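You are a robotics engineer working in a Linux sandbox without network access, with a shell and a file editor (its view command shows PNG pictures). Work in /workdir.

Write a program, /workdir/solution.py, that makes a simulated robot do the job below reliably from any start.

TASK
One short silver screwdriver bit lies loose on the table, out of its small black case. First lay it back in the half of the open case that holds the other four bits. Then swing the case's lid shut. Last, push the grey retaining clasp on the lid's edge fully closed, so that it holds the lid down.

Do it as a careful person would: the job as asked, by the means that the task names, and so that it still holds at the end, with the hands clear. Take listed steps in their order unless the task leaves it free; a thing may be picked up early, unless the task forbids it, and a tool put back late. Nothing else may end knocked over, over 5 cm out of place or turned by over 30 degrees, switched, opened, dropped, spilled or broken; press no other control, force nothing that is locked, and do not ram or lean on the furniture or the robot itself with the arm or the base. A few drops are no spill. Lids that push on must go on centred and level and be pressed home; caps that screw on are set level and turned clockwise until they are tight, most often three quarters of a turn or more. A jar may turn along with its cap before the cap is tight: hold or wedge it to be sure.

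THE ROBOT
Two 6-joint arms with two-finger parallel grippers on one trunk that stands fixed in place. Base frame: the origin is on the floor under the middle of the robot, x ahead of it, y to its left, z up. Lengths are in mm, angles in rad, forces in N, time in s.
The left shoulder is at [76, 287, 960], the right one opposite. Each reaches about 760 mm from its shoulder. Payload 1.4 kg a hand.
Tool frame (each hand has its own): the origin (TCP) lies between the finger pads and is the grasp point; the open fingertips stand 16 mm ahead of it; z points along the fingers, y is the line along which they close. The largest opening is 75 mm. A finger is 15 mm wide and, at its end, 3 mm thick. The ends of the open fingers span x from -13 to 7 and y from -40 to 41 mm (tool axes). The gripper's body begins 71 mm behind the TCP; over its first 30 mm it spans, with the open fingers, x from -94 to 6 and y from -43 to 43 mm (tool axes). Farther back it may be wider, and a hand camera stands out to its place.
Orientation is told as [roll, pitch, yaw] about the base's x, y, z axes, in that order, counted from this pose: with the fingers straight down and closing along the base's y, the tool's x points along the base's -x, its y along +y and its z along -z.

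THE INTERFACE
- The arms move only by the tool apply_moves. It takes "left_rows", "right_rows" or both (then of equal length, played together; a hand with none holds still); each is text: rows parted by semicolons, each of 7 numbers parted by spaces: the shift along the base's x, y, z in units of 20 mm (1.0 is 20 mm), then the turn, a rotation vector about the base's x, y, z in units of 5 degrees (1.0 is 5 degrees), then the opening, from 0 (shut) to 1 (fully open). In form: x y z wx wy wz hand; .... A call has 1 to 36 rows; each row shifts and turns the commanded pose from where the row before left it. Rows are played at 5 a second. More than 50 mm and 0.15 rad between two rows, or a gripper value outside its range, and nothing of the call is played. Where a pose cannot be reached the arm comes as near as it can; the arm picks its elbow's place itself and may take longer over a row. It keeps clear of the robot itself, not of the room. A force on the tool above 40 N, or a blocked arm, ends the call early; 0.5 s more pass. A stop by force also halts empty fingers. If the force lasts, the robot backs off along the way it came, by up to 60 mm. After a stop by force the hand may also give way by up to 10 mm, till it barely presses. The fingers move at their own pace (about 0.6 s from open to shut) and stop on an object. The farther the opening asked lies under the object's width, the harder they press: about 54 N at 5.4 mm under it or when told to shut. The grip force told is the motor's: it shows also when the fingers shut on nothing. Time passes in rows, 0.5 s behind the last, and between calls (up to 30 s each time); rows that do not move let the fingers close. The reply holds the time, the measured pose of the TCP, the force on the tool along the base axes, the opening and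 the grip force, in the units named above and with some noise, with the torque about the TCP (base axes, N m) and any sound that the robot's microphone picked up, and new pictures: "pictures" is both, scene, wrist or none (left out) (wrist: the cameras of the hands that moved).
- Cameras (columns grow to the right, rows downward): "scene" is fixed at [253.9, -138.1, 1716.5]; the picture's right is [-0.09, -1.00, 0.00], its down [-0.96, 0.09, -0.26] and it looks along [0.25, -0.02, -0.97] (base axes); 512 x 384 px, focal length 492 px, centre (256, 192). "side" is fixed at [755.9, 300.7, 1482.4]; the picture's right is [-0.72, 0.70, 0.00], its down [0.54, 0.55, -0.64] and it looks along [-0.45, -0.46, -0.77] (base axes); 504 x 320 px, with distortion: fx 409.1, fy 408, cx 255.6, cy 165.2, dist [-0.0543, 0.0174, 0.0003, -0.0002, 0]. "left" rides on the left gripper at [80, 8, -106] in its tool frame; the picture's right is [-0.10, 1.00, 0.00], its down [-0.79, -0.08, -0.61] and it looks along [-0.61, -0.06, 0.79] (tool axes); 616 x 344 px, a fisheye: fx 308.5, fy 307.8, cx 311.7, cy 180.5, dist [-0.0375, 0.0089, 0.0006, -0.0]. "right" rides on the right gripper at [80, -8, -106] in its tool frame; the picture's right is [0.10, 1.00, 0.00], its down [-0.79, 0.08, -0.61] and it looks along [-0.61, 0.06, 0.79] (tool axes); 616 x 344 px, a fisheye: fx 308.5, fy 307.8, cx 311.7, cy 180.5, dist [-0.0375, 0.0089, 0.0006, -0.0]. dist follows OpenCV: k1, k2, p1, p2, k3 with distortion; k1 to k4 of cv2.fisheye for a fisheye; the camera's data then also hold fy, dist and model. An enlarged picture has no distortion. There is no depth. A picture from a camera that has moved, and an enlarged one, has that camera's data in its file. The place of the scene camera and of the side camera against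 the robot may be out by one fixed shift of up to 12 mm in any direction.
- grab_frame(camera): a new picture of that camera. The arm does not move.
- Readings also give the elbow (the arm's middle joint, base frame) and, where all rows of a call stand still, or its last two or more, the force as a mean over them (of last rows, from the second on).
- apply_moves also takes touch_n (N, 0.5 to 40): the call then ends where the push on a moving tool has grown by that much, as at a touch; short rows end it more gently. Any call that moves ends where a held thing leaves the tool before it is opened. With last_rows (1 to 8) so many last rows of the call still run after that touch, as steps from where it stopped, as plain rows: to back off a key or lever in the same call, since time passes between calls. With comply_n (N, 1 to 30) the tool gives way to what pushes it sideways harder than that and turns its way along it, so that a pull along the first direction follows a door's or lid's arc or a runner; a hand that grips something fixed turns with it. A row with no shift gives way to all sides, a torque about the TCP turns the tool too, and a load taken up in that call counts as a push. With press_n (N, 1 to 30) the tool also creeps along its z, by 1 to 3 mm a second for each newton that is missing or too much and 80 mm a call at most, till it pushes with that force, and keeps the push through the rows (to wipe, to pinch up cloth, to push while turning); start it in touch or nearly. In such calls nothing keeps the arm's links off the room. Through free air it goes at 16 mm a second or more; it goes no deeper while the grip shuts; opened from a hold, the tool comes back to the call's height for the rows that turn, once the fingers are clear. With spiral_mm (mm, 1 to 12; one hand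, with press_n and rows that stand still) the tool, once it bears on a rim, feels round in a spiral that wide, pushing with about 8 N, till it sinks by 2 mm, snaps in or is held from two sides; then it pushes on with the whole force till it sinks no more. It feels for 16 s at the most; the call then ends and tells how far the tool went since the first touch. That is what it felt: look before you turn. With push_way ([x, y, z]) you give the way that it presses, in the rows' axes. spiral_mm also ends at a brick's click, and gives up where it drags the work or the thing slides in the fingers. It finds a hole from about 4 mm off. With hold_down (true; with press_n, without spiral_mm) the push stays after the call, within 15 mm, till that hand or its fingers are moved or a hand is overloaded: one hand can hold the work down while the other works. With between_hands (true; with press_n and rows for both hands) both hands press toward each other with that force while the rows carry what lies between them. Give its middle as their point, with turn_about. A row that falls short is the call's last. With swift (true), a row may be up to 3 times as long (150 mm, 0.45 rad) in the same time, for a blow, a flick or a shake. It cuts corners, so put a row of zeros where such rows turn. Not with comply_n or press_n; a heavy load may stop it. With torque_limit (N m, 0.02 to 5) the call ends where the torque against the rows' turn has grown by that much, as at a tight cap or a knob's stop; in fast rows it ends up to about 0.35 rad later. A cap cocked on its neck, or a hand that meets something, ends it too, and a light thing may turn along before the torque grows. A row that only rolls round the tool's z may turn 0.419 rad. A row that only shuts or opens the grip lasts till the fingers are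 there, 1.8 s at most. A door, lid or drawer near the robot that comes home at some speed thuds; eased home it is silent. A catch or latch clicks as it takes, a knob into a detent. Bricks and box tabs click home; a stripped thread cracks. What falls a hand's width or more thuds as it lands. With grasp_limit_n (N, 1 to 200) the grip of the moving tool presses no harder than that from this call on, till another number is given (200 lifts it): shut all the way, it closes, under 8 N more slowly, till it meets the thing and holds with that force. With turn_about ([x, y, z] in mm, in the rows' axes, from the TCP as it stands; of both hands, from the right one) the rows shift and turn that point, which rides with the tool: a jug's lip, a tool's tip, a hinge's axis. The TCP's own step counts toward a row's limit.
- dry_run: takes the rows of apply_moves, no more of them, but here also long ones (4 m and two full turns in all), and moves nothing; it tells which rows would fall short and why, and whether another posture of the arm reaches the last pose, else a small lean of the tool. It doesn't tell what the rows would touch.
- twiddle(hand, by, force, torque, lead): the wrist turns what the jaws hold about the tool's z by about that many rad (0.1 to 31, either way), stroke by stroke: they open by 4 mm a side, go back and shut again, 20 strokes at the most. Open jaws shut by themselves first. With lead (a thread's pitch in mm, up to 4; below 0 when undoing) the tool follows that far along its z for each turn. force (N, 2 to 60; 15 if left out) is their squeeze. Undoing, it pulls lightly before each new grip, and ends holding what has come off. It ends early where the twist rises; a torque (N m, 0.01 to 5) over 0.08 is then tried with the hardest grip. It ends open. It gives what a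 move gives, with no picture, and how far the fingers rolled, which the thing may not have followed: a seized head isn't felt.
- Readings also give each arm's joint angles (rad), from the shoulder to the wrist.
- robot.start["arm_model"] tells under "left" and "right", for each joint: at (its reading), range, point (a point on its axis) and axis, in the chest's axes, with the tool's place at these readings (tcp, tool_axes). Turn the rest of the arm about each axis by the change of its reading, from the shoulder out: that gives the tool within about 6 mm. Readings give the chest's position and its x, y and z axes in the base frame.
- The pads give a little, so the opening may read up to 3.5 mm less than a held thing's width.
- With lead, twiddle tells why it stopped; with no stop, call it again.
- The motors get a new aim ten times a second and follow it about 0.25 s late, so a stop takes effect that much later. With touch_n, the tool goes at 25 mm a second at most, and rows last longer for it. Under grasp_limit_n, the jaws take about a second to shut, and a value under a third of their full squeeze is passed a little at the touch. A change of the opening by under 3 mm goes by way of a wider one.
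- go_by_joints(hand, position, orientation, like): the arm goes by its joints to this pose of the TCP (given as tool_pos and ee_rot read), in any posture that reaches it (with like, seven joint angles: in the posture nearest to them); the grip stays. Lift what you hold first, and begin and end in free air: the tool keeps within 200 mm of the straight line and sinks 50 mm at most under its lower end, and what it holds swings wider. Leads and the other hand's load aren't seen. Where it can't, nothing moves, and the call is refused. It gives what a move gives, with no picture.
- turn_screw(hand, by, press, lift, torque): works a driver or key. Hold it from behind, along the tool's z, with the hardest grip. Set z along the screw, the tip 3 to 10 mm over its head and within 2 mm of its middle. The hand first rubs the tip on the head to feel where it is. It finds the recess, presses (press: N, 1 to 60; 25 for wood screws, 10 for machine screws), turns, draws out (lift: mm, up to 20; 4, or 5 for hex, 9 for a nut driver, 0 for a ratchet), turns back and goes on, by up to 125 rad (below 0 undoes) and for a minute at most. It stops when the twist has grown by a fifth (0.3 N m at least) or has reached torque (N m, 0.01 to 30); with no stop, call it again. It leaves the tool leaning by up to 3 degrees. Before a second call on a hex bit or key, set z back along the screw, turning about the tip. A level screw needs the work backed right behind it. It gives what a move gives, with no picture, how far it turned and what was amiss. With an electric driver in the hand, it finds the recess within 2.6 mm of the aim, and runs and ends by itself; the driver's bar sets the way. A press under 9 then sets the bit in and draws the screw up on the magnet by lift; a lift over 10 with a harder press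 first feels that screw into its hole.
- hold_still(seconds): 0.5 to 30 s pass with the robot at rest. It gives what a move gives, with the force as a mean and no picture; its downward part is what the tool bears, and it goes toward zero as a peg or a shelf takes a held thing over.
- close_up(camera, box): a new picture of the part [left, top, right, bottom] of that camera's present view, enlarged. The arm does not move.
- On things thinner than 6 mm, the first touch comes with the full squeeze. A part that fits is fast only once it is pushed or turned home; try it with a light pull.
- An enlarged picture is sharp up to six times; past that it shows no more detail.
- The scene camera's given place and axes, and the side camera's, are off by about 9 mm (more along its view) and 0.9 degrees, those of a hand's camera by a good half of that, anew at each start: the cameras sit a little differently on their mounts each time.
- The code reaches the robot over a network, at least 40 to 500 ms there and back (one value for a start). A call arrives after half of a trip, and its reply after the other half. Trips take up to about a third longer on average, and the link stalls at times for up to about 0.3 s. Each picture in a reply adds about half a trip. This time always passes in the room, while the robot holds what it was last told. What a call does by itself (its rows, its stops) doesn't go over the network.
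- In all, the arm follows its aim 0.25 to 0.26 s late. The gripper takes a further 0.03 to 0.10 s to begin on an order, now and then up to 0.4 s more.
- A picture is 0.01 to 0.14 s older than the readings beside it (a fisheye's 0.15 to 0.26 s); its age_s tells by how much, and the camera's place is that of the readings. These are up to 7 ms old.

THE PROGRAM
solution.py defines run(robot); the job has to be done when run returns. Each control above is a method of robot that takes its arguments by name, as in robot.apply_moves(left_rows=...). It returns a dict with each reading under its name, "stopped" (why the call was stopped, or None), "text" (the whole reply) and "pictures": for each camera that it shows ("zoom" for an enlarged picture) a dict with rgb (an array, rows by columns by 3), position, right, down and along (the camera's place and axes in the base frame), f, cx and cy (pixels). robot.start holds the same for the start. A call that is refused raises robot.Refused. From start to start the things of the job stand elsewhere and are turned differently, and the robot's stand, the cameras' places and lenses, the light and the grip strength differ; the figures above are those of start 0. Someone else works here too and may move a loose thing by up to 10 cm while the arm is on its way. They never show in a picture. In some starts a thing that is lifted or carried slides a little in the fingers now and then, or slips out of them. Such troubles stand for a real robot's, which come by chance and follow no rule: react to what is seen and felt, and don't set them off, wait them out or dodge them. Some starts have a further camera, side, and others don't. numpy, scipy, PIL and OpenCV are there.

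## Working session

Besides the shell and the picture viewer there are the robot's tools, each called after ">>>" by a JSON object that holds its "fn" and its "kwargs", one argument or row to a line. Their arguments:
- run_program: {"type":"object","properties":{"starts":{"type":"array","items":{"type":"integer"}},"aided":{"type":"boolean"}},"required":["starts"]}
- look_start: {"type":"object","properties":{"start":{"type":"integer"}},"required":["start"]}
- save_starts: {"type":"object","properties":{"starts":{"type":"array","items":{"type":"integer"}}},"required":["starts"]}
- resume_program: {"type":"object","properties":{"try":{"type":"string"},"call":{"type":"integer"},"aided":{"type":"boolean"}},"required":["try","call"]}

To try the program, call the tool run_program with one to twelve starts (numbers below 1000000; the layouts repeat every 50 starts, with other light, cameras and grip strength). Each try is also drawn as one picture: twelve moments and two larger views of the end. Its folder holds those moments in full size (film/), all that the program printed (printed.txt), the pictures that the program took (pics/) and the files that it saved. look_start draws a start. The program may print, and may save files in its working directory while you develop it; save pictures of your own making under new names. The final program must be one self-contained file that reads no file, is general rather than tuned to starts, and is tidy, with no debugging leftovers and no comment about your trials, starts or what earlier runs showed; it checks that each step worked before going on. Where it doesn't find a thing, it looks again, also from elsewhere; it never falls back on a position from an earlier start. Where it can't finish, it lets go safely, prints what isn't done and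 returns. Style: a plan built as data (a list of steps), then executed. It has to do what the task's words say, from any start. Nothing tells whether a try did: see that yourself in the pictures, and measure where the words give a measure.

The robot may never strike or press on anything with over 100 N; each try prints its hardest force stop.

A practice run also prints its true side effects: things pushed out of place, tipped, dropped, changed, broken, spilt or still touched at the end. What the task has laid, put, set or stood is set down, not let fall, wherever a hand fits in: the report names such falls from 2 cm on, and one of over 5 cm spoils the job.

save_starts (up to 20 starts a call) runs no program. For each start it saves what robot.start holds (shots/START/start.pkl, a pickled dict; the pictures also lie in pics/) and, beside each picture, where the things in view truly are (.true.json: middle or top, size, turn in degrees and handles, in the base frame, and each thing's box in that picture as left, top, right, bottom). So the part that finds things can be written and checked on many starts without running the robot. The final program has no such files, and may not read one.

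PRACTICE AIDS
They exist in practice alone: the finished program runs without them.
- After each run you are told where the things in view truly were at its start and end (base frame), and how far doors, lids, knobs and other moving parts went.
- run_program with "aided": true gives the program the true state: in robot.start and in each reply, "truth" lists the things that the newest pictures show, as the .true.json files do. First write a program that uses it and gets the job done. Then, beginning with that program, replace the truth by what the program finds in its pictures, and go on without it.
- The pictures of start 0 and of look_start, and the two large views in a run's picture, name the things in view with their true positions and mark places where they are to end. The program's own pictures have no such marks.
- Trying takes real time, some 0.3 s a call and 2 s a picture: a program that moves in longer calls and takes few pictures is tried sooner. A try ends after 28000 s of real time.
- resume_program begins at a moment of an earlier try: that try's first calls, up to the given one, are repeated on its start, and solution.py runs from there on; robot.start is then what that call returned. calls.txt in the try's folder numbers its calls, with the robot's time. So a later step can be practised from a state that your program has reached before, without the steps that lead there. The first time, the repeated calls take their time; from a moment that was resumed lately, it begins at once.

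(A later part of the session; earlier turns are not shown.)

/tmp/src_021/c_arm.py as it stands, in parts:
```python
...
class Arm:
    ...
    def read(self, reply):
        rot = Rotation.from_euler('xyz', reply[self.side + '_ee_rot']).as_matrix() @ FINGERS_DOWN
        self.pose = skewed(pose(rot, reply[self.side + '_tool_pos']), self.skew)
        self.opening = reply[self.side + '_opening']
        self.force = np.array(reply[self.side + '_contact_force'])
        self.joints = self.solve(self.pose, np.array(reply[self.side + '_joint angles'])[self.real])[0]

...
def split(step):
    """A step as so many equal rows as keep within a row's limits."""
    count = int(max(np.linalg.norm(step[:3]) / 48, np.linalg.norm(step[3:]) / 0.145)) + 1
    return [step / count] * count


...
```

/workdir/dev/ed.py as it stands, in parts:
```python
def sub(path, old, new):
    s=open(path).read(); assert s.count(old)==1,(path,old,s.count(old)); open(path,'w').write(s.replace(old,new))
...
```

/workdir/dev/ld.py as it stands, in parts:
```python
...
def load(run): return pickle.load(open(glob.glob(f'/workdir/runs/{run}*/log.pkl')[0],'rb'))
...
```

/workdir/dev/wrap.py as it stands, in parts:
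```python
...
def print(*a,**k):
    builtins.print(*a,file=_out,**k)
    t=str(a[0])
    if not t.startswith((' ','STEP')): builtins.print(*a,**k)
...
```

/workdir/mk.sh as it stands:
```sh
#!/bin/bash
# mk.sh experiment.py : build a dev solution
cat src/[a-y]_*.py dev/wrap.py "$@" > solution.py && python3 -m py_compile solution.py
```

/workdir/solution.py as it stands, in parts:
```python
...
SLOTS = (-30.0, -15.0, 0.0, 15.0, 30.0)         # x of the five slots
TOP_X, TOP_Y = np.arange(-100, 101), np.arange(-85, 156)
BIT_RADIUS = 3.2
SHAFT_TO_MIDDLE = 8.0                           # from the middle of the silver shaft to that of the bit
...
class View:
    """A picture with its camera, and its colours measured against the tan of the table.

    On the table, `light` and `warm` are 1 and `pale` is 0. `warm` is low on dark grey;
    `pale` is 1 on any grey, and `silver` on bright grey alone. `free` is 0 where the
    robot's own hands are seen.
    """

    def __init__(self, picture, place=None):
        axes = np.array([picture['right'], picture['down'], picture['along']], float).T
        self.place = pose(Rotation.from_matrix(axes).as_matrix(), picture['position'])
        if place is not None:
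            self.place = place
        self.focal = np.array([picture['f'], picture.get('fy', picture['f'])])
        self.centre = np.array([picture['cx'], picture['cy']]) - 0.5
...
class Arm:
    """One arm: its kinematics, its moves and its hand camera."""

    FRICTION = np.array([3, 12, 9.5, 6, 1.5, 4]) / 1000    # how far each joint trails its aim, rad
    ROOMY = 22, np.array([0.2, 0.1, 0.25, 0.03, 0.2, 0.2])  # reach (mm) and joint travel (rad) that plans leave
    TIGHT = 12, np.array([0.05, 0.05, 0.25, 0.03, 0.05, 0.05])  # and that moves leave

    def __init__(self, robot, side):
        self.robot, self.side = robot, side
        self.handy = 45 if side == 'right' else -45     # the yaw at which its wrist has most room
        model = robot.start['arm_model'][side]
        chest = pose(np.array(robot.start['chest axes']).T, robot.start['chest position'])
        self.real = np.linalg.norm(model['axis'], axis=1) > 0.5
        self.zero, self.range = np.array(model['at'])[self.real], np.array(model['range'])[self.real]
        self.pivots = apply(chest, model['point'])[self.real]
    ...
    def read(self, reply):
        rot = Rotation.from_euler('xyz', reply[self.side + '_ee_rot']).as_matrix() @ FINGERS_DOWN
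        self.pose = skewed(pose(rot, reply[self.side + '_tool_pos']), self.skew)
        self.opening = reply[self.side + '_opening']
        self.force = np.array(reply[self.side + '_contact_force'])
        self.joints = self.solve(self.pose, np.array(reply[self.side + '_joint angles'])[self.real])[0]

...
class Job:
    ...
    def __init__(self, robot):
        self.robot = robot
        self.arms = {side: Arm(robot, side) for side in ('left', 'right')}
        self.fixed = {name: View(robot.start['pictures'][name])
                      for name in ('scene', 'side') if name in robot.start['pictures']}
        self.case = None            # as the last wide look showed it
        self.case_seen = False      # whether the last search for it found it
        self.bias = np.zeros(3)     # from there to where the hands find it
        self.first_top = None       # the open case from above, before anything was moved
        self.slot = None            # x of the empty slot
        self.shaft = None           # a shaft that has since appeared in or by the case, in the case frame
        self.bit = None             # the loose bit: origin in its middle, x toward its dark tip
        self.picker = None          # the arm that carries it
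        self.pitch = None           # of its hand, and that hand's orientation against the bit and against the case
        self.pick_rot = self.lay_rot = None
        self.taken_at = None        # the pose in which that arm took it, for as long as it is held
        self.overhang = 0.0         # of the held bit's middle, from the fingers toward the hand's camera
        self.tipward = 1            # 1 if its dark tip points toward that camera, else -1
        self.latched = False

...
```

View /workdir/runs/024_start102/film.png

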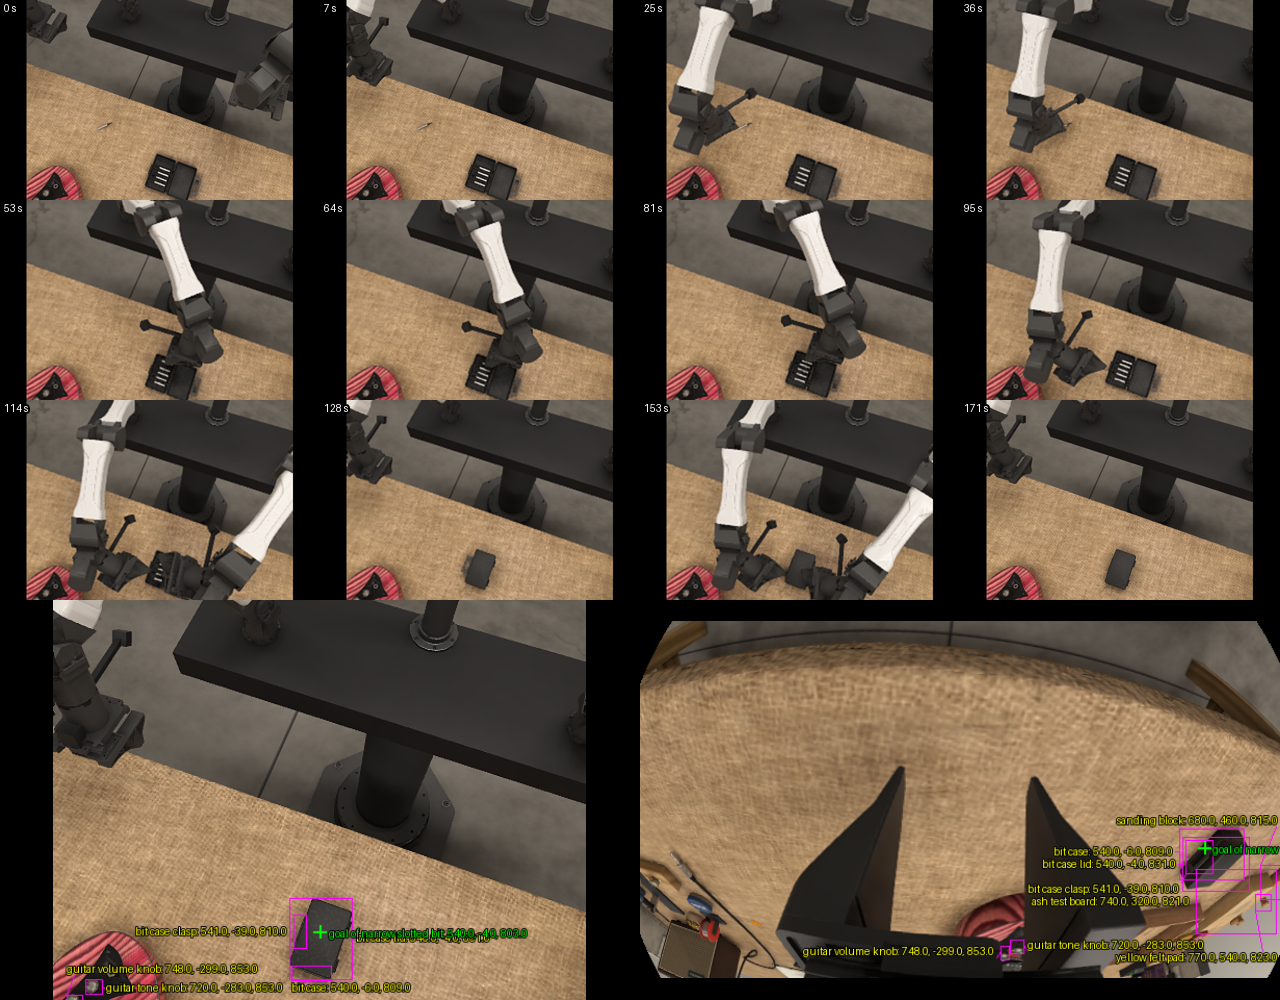

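```bash
cd /workdir && cat > dev/t44.py <<'E'
exec(open('dev/ld.py').read())
log=load(sys.argv[1]); a0,a1=int(sys.argv[2]),int(sys.argv[3])
for n,(name,a,r) in enumerate(log):
    if not a0<=n<=a1: continue
    if name=='apply_moves':
        s='right' if 'right_rows' in a else 'left'
        rows=np.array([[float(v) for v in x.split()] for x in a[s+'_rows'].split(';')])
        print(n,s,len(rows),'cmd',rows[:,:3].sum(0)*20,'pos',np.array(r[s+'_tool_pos']),'rot',np.degrees(r[s+'_ee_rot']),'F',np.array(r[s+'_contact_force']),r[s+'_opening'])
    else:
        T=[(t['name'],t.get('top'),t.get('yaw')) for t in r.get('truth',[]) if t['name']=='bit case' and 'top' in t]
        B=[(t.get('middle')) for t in r.get('truth',[]) if 'slotted' in t['name'] and 'narrow' in t['name'] and 'middle' in t]
        print(n,name,a.get('camera'),T,B)
E
python3 dev/t44.py 024_start102 28 78
```

```text
28 close_up right [('bit case', [550.0, 0.0, 803.0], -90.0)] []
29 right 3 cmd [0. 0. 0.] pos [ 477.8 -227.9  815.8] rot [  1.4   1.5 -41.1] F [-3.7 -1.2  4.6] 5.7
30 right 7 cmd [ 9.4  1.  55.2] pos [ 477.8 -227.5  847.2] rot [  1.4   1.5 -41.1] F [-0.5 -1.2 -2.7] 5.7
31 right 28 cmd [-27.8 228.5 -13.7] pos [452.2   2.4 848.2] rot [-22.9  -1.8  91.1] F [-2.  -2.2  1.7] 5.7
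32 close_up right [('bit case', [550.0, 0.0, 803.0], -90.0)] []
33 right 4 cmd [63.2  3.8  4.7] pos [514.8   6.3 852.1] rot [-24.1  -1.4  90.8] F [-7.9 -7.1 -0.2] 5.7
34 right 1 cmd [-0.5  1.  -1.8] pos [514.5   7.  850.9] rot [-23.5  -1.9  91.1] F [-5.6 -4.6  0.1] 5.7
35 right 1 cmd [-1.9  2.  -0.9] pos [513.3   8.9 849.5] rot [-23.5  -1.7  91.2] F [-5.7 -6.5 -0.4] 5.7
36 close_up right [('bit case', [550.0, 0.0, 803.0], -90.0)] []
37 right 2 cmd [-3.3  2.5  3.2] pos [507.5   8.3 837.4] rot [-25.9  -1.5  91.5] F [ 6.   4.7 -0.6] 5.7
38 right 1 cmd [2.2 1.  5.4] pos [510.3  10.7 845.5] rot [-27.   -1.4  91.3] F [-2.5 -3.6 -2.2] 5.7
39 right 1 cmd [ -1.6  -6.3 -17.4] pos [510.5   8.3 840.2] rot [-26.7  -1.1  91.3] F [1.3 1.1 0.4] 5.7
40 close_up right [('bit case', [550.0, 0.0, 803.0], -90.0)] []
41 right 2 cmd [-0.4  4.4  0.5] pos [508.7   8.8 828. ] rot [-27.8  -1.   91.1] F [ 9.2  9.8 -2.2] 5.7
42 right 1 cmd [1.3 0.5 2.1] pos [509.4   9.4 828.7] rot [-28.3  -1.1  91.4] F [ 8.4  7.6 -2. ] 5.7
43 right 1 cmd [1.9 1.4 5.4] pos [511.4   9.9 834.5] rot [-28.6  -1.3  91. ] F [ 5.7  5.8 -2.7] 5.7
44 close_up right [('bit case', [550.0, 0.0, 803.0], -90.0)] []
45 right 1 cmd [-2.  -0.6 -6.5] pos [509.9   9.9 829.5] rot [-29.   -1.3  91. ] F [ 4.4  4.6 -0.5] 5.7
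46 right 1 cmd [2.2 1.9 5.2] pos [511.6  10.8 833.5] rot [-29.6  -1.   91.3] F [ 5.7  5.6 -1.6] 5.7
47 right 1 cmd [ -6.5  -5.6 -19.7] pos [509.    7.8 827.2] rot [-29.   -0.5  91.2] F [-4.3 -3.4  0.3] 5.7
48 close_up right [('bit case', [550.0, 0.0, 803.0], -90.0)] []
49 right 1 cmd [3.5 4.2 3.5] pos [511.5  10.5 831.1] rot [-29.3  -1.   90.8] F [-8.9 -7.9  0.9] 5.7
50 close_up right [('bit case', [550.0, 0.0, 803.0], -90.0)] []
51 close_up right [('bit case', [550.0, 0.0, 803.0], -90.0)] []
52 right 3 cmd [ -2.   -1.2 -15.8] pos [511.8  12.5 822.4] rot [-29.7  -1.5  91.2] F [5.4 5.2 0.5] 5.7
53 right 1 cmd [2.  1.2 3.3] pos [512.4  11.8 821.7] rot [-29.7  -1.5  91.1] F [-5.4 -5.5  1.3] 5.7
54 right 1 cmd [-1.  -0.4 -0.6] pos [511.9  13.  822.4] rot [-29.8  -1.5  91.2] F [1.5 0.4 0. ] 5.7
55 close_up right [('bit case', [550.0, 0.0, 803.0], -90.0)] []
56 right 1 cmd [-0.3 -0.4 -0.2] pos [512.3  12.2 822.4] rot [-29.7  -1.5  91.2] F [ 0.1 -0.2  0.8] 5.7
57 right 1 cmd [-1.5  1.6 -0.3] pos [511.9  12.7 822.3] rot [-29.7  -1.4  91.2] F [-3.7 -5.   1. ] 5.7
58 right 1 cmd [-4.9 -4.4 -6.7] pos [512.7  12.4 820.5] rot [-30.   -1.4  91.2] F [-4.4 -4.5  2. ] 5.7
59 close_up right [('bit case', [550.0, 0.0, 803.0], -90.0)] []
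60 right 1 cmd [1.8 2.1 4.3] pos [511.6  12.8 821.4] rot [-29.7  -1.3  91.4] F [-2.7 -3.8  0.3] 5.7
61 right 1 cmd [ 0.9 -3.2 -0.9] pos [512.1  10.9 821.4] rot [-29.1  -1.   91.2] F [-4.  -4.4  1.9] 5.7
62 right 1 cmd [-4.2  0.5 -5.4] pos [511.5  12.3 820.7] rot [-29.2  -1.1  91.3] F [-0.2 -0.8  2.7] 5.7
63 close_up right [('bit case', [549.0, 0.0, 803.0], -90.0)] []
64 right 1 cmd [ 1.1  1.6 13. ] pos [511.4  13.1 821.7] rot [-29.7  -1.4  91.3] F [ 5.1  5.7 -1.3] 5.7
65 right 1 cmd [-2.4 -2.6 -2. ] pos [509.2  10.1 821.8] rot [-29.2  -1.1  91.3] F [-3.4 -5.5  0.5] 5.7
66 right 1 cmd [ 2.   2.5 -5.2] pos [508.3  10.8 821.5] rot [-28.6  -1.1  90.8] F [-5.4 -6.7  1.2] 5.7
67 close_up right [('bit case', [546.0, -2.0, 803.0], -90.0)] []
68 right 1 cmd [-1.   0.6  8.2] pos [508.7  11.3 821.6] rot [-29.4  -1.6  91. ] F [6.2 5.3 0.3] 5.7
69 right 1 cmd [-1.2 -1.  -1.8] pos [508.9  11.1 821. ] rot [-29.8  -1.6  91. ] F [ 1.1 -0.2  0.8] 5.7
70 right 1 cmd [-0.3  1.  -6.4] pos [508.1  11.5 820.7] rot [-29.6  -1.4  91.4] F [-2.8 -1.9  0.5] 5.7
71 close_up right [('bit case', [546.0, -2.0, 803.0], -90.0)] []
72 close_up right [('bit case', [546.0, -2.0, 803.0], -90.0)] []
73 right 3 cmd [0. 0. 0.] pos [509.4  11.8 822.8] rot [-29.8  -1.4  91.3] F [-0.1 -0.8  1.6] 10.6
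74 right 8 cmd [ 2.   1.9 58.8] pos [502.1   8.2 857.3] rot [-27.7  -0.1  91.6] F [ 0.  -0.2 -2.4] 10.5
75 right 3 cmd [-20.7  -6.8  14.7] pos [483.7   4.  877.4] rot [-26.    0.6  91.7] F [ 3.8  3.  -1.1] 10.5
76 right 1 cmd [-1.4 -1.4  7.6] pos [480.6   2.  883.5] rot [-25.7   0.8  91.7] F [ 5.6  7.  -0.7] 10.5
77 right 20 cmd [-119.3 -414.1   17.6] pos [ 361.3 -411.1  907.5] rot [  1.4 -13.7   0.9] F [0.6 0.8 0.2] 55.0
78 close_up scene [('bit case', [540.0, -4.0, 803.0], -89.0)] []
```

```bash
cd /workdir && cat dev/e23.py; sed -n '/STEP swing/,$p' runs/024_start7/dbg.txt | cut -c1-170 | head -60
```

```text
_la=Job.lid_angle; _n=[0]
def lid_angle(job,arm,guesses):
    a=_la(job,arm,guesses)
    far=job.case.frame[0,3]>520
    if _n[0]==0 and guesses==(105,):
        _n[0]=1
        if far:
            rot=arm.case.frame[:3,:3].T@arm.pose[:3,:3]
            arm.move(shifted(arm.pose,(0,-9,-3)),2); tr(job.robot,'nudged')
        raise Trouble('test: stop at 108')
    if _n[0]==1 and len(guesses)==3 and a>126 and not far: _n[0]=2; raise Trouble('test: stop on catcher')
    return a
Job.lid_angle=lid_angle
REVIEW.append(lambda job: tr(job.robot,'review'))
STEP swing the lid shut
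  slant right 0
  right sees 0.90 198 lid 0 clasp -0 tip [ 17.6 -42.7  67.4] skew [-3.2  0.4 -0.3]
  right sees 0.92 210 lid 0 clasp -0 tip [ 17.8 -25.5  67.2] skew [-3.3  0.3 -0.7]
  right sees 0.90 207 lid 0 clasp -0 tip [ 17.3 -26.1  68.2] skew [-3.2  0.4 -0.5]
  right sees 0.91 209 lid 0 clasp -0 tip [ 18.3 -25.9  68. ] skew [-3.2  0.4 -0.4]
  slant left 0
  left sees 0.91 203 lid 0 clasp 6 tip [-25.6 130.   68.2] skew [-0.6 -0.5  1.6]
  left sees 0.90 200 lid 0 clasp 4 tip [-22.3 122.2  25.3] skew [-0.6 -0.4  1.6]
  TRUE stage 50 lid 45.2 clasp 5.4 case [450.0, -52.0, 803.0] -90.0 0
  left sees 0.90 172 lid 45 clasp 4 tip [-22.7  79.4  86. ] skew [-1.2 -0.4  1.3]
  TRUE stage 85 lid 83.7 clasp 5.5 case [450.0, -52.0, 803.0] -90.0 0
  left sees 0.70 147 lid 83 clasp 6 tip [-22.7  34.6 111.1] skew [-1.9 -0.3  1.2]
  TRUE stage 108 lid 107.2 clasp 5.5 case [450.0, -52.0, 803.0] -90.0 0
  left sees 0.96 196 lid 105 clasp 8 tip [-22.1   2.6 109.6] skew [-2.1 -0.2  1.1]
swing the lid shut: test: stop at 108
  fit 1.00 258 lid 0 clasp 8 [454.7 -53.7 800. ] yaw -1
  new shaft 0.53 (array([-32.,   8.]), 93)
  TRUE review lid 0.0 clasp 7.4 case [451.0, -52.0, 803.0] -91.0 0
STEP swing the lid shut
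  slant right 0
  right sees 0.94 218 lid 0 clasp 7 tip [ 24.1 -51.5  69.1] skew [-3.2  0.5 -0.4]
  right sees 0.92 217 lid 0 clasp 7 tip [ 22.1 -26.1  69.6] skew [-3.2  0.4 -0.7]
  slant left 0
  left sees 0.92 205 lid 0 clasp 7 tip [-20.3 126.9  66. ] skew [-1.  -0.8  1.6]
  left sees 0.88 193 lid 0 clasp 12 tip [-22.8 119.6  23.3] skew [-0.7 -0.6  1.6]
  left sees 0.89 193 lid 0 clasp 12 tip [-24.1 119.1  22.1] skew [-0.7 -0.6  1.2]
  left sees 0.86 189 lid 0 clasp 11 tip [-23.1 122.2  24.9] skew [-0.7 -0.6  1.2]
  TRUE stage 50 lid 43.0 clasp 20.3 case [451.0, -53.0, 803.0] -91.0 0
  left sees 0.87 173 lid 43 clasp 18 tip [-22.6  81.2  88. ] skew [-1.3 -0.4  1.1]
  TRUE stage 85 lid 82.5 clasp 22.7 case [452.0, -53.0, 803.0] -91.0 0
  left sees 0.67 142 lid 85 clasp 27 tip [-23.   25.1 111.3] skew [ 0.7 -0.5  1.2]
  TRUE stage 108 lid 102.3 clasp 23.5 case [452.0, -53.0, 803.0] -91.0 0
  left sees 0.96 196 lid 100 clasp 26 tip [-23.6   6.6 111.2] skew [-2.3  0.   0.8]
  TRUE stage 128 lid 132.4 clasp 22.6 case [452.0, -53.0, 803.0] -91.0 0
  right sees 0.92 205 lid 131 clasp 7 tip [ 21.1 -24.   70.5] skew [-3.   0.7 -0.7]
swing the lid shut: test: stop on catcher
  fit 1.00 259 lid 0 clasp 16 [469.1 -38.5 800.6] yaw -7
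  new shaft 0.56 (array([-33.,   8.]), 93)
  TRUE review lid -0.0 clasp 23.6 case [466.0, -36.0, 803.0] -96.0 0
STEP swing the lid shut
  slant right 0
  right sees 0.90 211 lid 0 clasp 24 tip [ 23.1 -48.6  67.6] skew [-2.9  0.6 -0.9]
  right sees 0.87 211 lid 0 clasp 24 tip [ 21.4 -23.1  69.7] skew [-2.8  0.6 -0.6]
  right sees 0.87 208 lid 0 clasp 24 tip [ 19.6 -25.   67.5] skew [-2.8  0.6 -0.6]
  slant left 0
  left sees 0.95 198 lid 0 clasp 28 tip [-22.8 125.8  65.2] skew [-0.3 -1.   1.8]
  left sees 0.81 169 lid 0 clasp 28 tip [-24.1 123.   21.6] skew [-0.7 -0.5  1.2]
  left sees 0.83 181 lid 0 clasp 23 tip [-23.6 122.5  25. ] skew [-0.9 -0.3  1.5]
  TRUE stage 50 lid 44.9 clasp 28.5 case [466.0, -37.0, 803.0] -96.0 0
  left sees 0.89 180 lid 45 clasp 26 tip [-24.7  76.4  88.7] skew [-1.  -0.7  1.4]
  TRUE stage 85 lid 81.9 clasp 34.1 case [466.0, -37.0, 803.0] -96.0 0
  left sees 0.67 142 lid 83 clasp 30 tip [-22.9  27.8 112.5] skew [-0.6 -0.4  1.4]
  TRUE stage 108 lid 104.4 clasp 35.5 case [466.0, -37.0, 803.0] -96.0 0
  left sees 0.97 199 lid 102 clasp 36 tip [-23.2   0.4 110.3] skew [-2.   0.1  1.1]
  TRUE stage 128 lid 131.9 clasp 35.0 case [466.0, -37.0, 803.0] -96.0 0
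  right sees 0.87 188 lid 131 clasp 24 tip [ 19.7 -26.2  68.7] skew [-2.7  0.6 -0.7]
  TRUE lowered lid 180.0 clasp 35.2 case [466.0, -35.0, 803.0] -95.0 0
  fit 0.90 178 lid 180 clasp 24 [470.  -35.7 796.7] yaw -6
  TRUE review lid 180.0 clasp 35.2 case [466.0, -35.0, 803.0] -95.0 0
```

```bash
cd /workdir && cp -r src /tmp/src_024 && cat dev/ed.py && python3 - <<'E'
exec(open('dev/ed.py').read())
sub(A,"TOP_X, TOP_Y = np.arange(-100, 101), np.arange(-85, 156)\n","TOP_X = np.arange(-100, 101)                    # the grid on which the open case is redrawn from above\nTOP_Y = np.arange(-85, 156)\n")
sub(B if 'On the table, `light`' in open(B).read() else A,"""    On the table, `light` and `warm` are 1 and `pale` is 0. `warm` is low on dark grey;
    `pale` is 1 on any grey, and `silver` on bright grey alone. `free` is 0 where the
    robot's own hands are seen.
""","""    On the table, `light` and `warm` are 1, and `pale` and `odd` are 0. `warm` is low on
    dark grey; `pale` is 1 on any grey, `silver` on bright grey alone, and `odd` on any
    other colour than the table's. `free` is 0 where the robot's own hands are seen.
""")
sub(C,"""    FRICTION = np.array([3, 12, 9.5, 6, 1.5, 4]) / 1000    # how far each joint trails its aim, rad
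    ROOMY = 22, np.array([0.2, 0.1, 0.25, 0.03, 0.2, 0.2])  # reach (mm) and joint travel (rad) that plans leave
    TIGHT = 12, np.array([0.05, 0.05, 0.25, 0.03, 0.05, 0.05])  # and that moves leave
""","""    FRICTION = np.array([3, 12, 9.5, 6, 1.5, 4]) / 1000         # how far each joint trails its aim, rad
    ROOMY = 22, np.array([0.2, 0.1, 0.25, 0.03, 0.2, 0.2])      # reach (mm) and joint travel (rad) spared in plans
    TIGHT = 12, np.array([0.05, 0.05, 0.25, 0.03, 0.05, 0.05])  # and in moves
""")
sub(C,"        self.force = np.array(reply[self.side + '_contact_force'])\n","        self.force = np.array(reply[self.side + '_contact_force'])  #dbg\n")
sub(D,"for side in ('left', 'right')}\n        self.fixed","for side in ('right', 'left')}\n        self.fixed")
sub(D,"""        self.pitch = None           # of its hand, and that hand's orientation against the bit and against the case
        self.pick_rot = self.lay_rot = None
""","""        self.pitch = None           # of that hand along the bit
        self.pick_rot = None        # that hand's orientation against the bit
        self.lay_rot = None         # and against the case
""")
E
cat > fin.sh <<'E'
#!/bin/bash
cat src/[a-y]_*.py | grep -v '#dbg$' > solution.py && python3 -m py_compile solution.py
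E
chmod +x fin.sh; ./fin.sh; awk 'length>120{print FILENAME":"FNR": "length}' solution.py; python3 -m pyflakes solution.py 2>&1 | head; wc solution.py
python3 - <<'E'
import ast,re,collections
s=open('/workdir/solution.py').read(); t=ast.parse(s)
names=[n.name for n in ast.walk(t) if isinstance(n,(ast.FunctionDef,ast.ClassDef))]
names+=[x.id for n in ast.walk(t) if isinstance(n,ast.Assign) for tg in n.targets for x in ast.walk(tg) if isinstance(x,ast.Name)]
names+=[x.attr for n in ast.walk(t) if isinstance(n,ast.Assign) for tg in n.targets for x in ast.walk(tg) if isinstance(x,ast.Attribute)]
loads=collections.Counter([n.id for n in ast.walk(t) if isinstance(n,ast.Name) and isinstance(n.ctx,ast.Load)]+[n.attr for n in ast.walk(t) if isinstance(n,ast.Attribute) and isinstance(n.ctx,ast.Load)])
print([n for n in set(names) if loads[n]==0])
for f in ast.walk(t):
    if isinstance(f,ast.FunctionDef):
        st={n.id for n in ast.walk(f) if isinstance(n,ast.Name) and isinstance(n.ctx,ast.Store)}|{a.arg for a in f.args.args}
        ld={n.id for n in ast.walk(f) if isinstance(n,ast.Name) and isinstance(n.ctx,ast.Load)}
        u=st-ld-{'_','self'}
        if u: print(f.name,u)
E
```

```text
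def sub(path, old, new):
    s=open(path).read(); assert s.count(old)==1,(path,old,s.count(old)); open(path,'w').write(s.replace(old,new))
A,B,C,D='src/a_geom.py','src/b_vis.py','src/c_arm.py','src/d_job.py'
python3.13: No module named pyflakes
 1201  7064 57204 solution.py
['run', 'odd', '__init__', '_']
```

```bash
cd /workdir && ./mk.sh && echo built
```

```text
built
```

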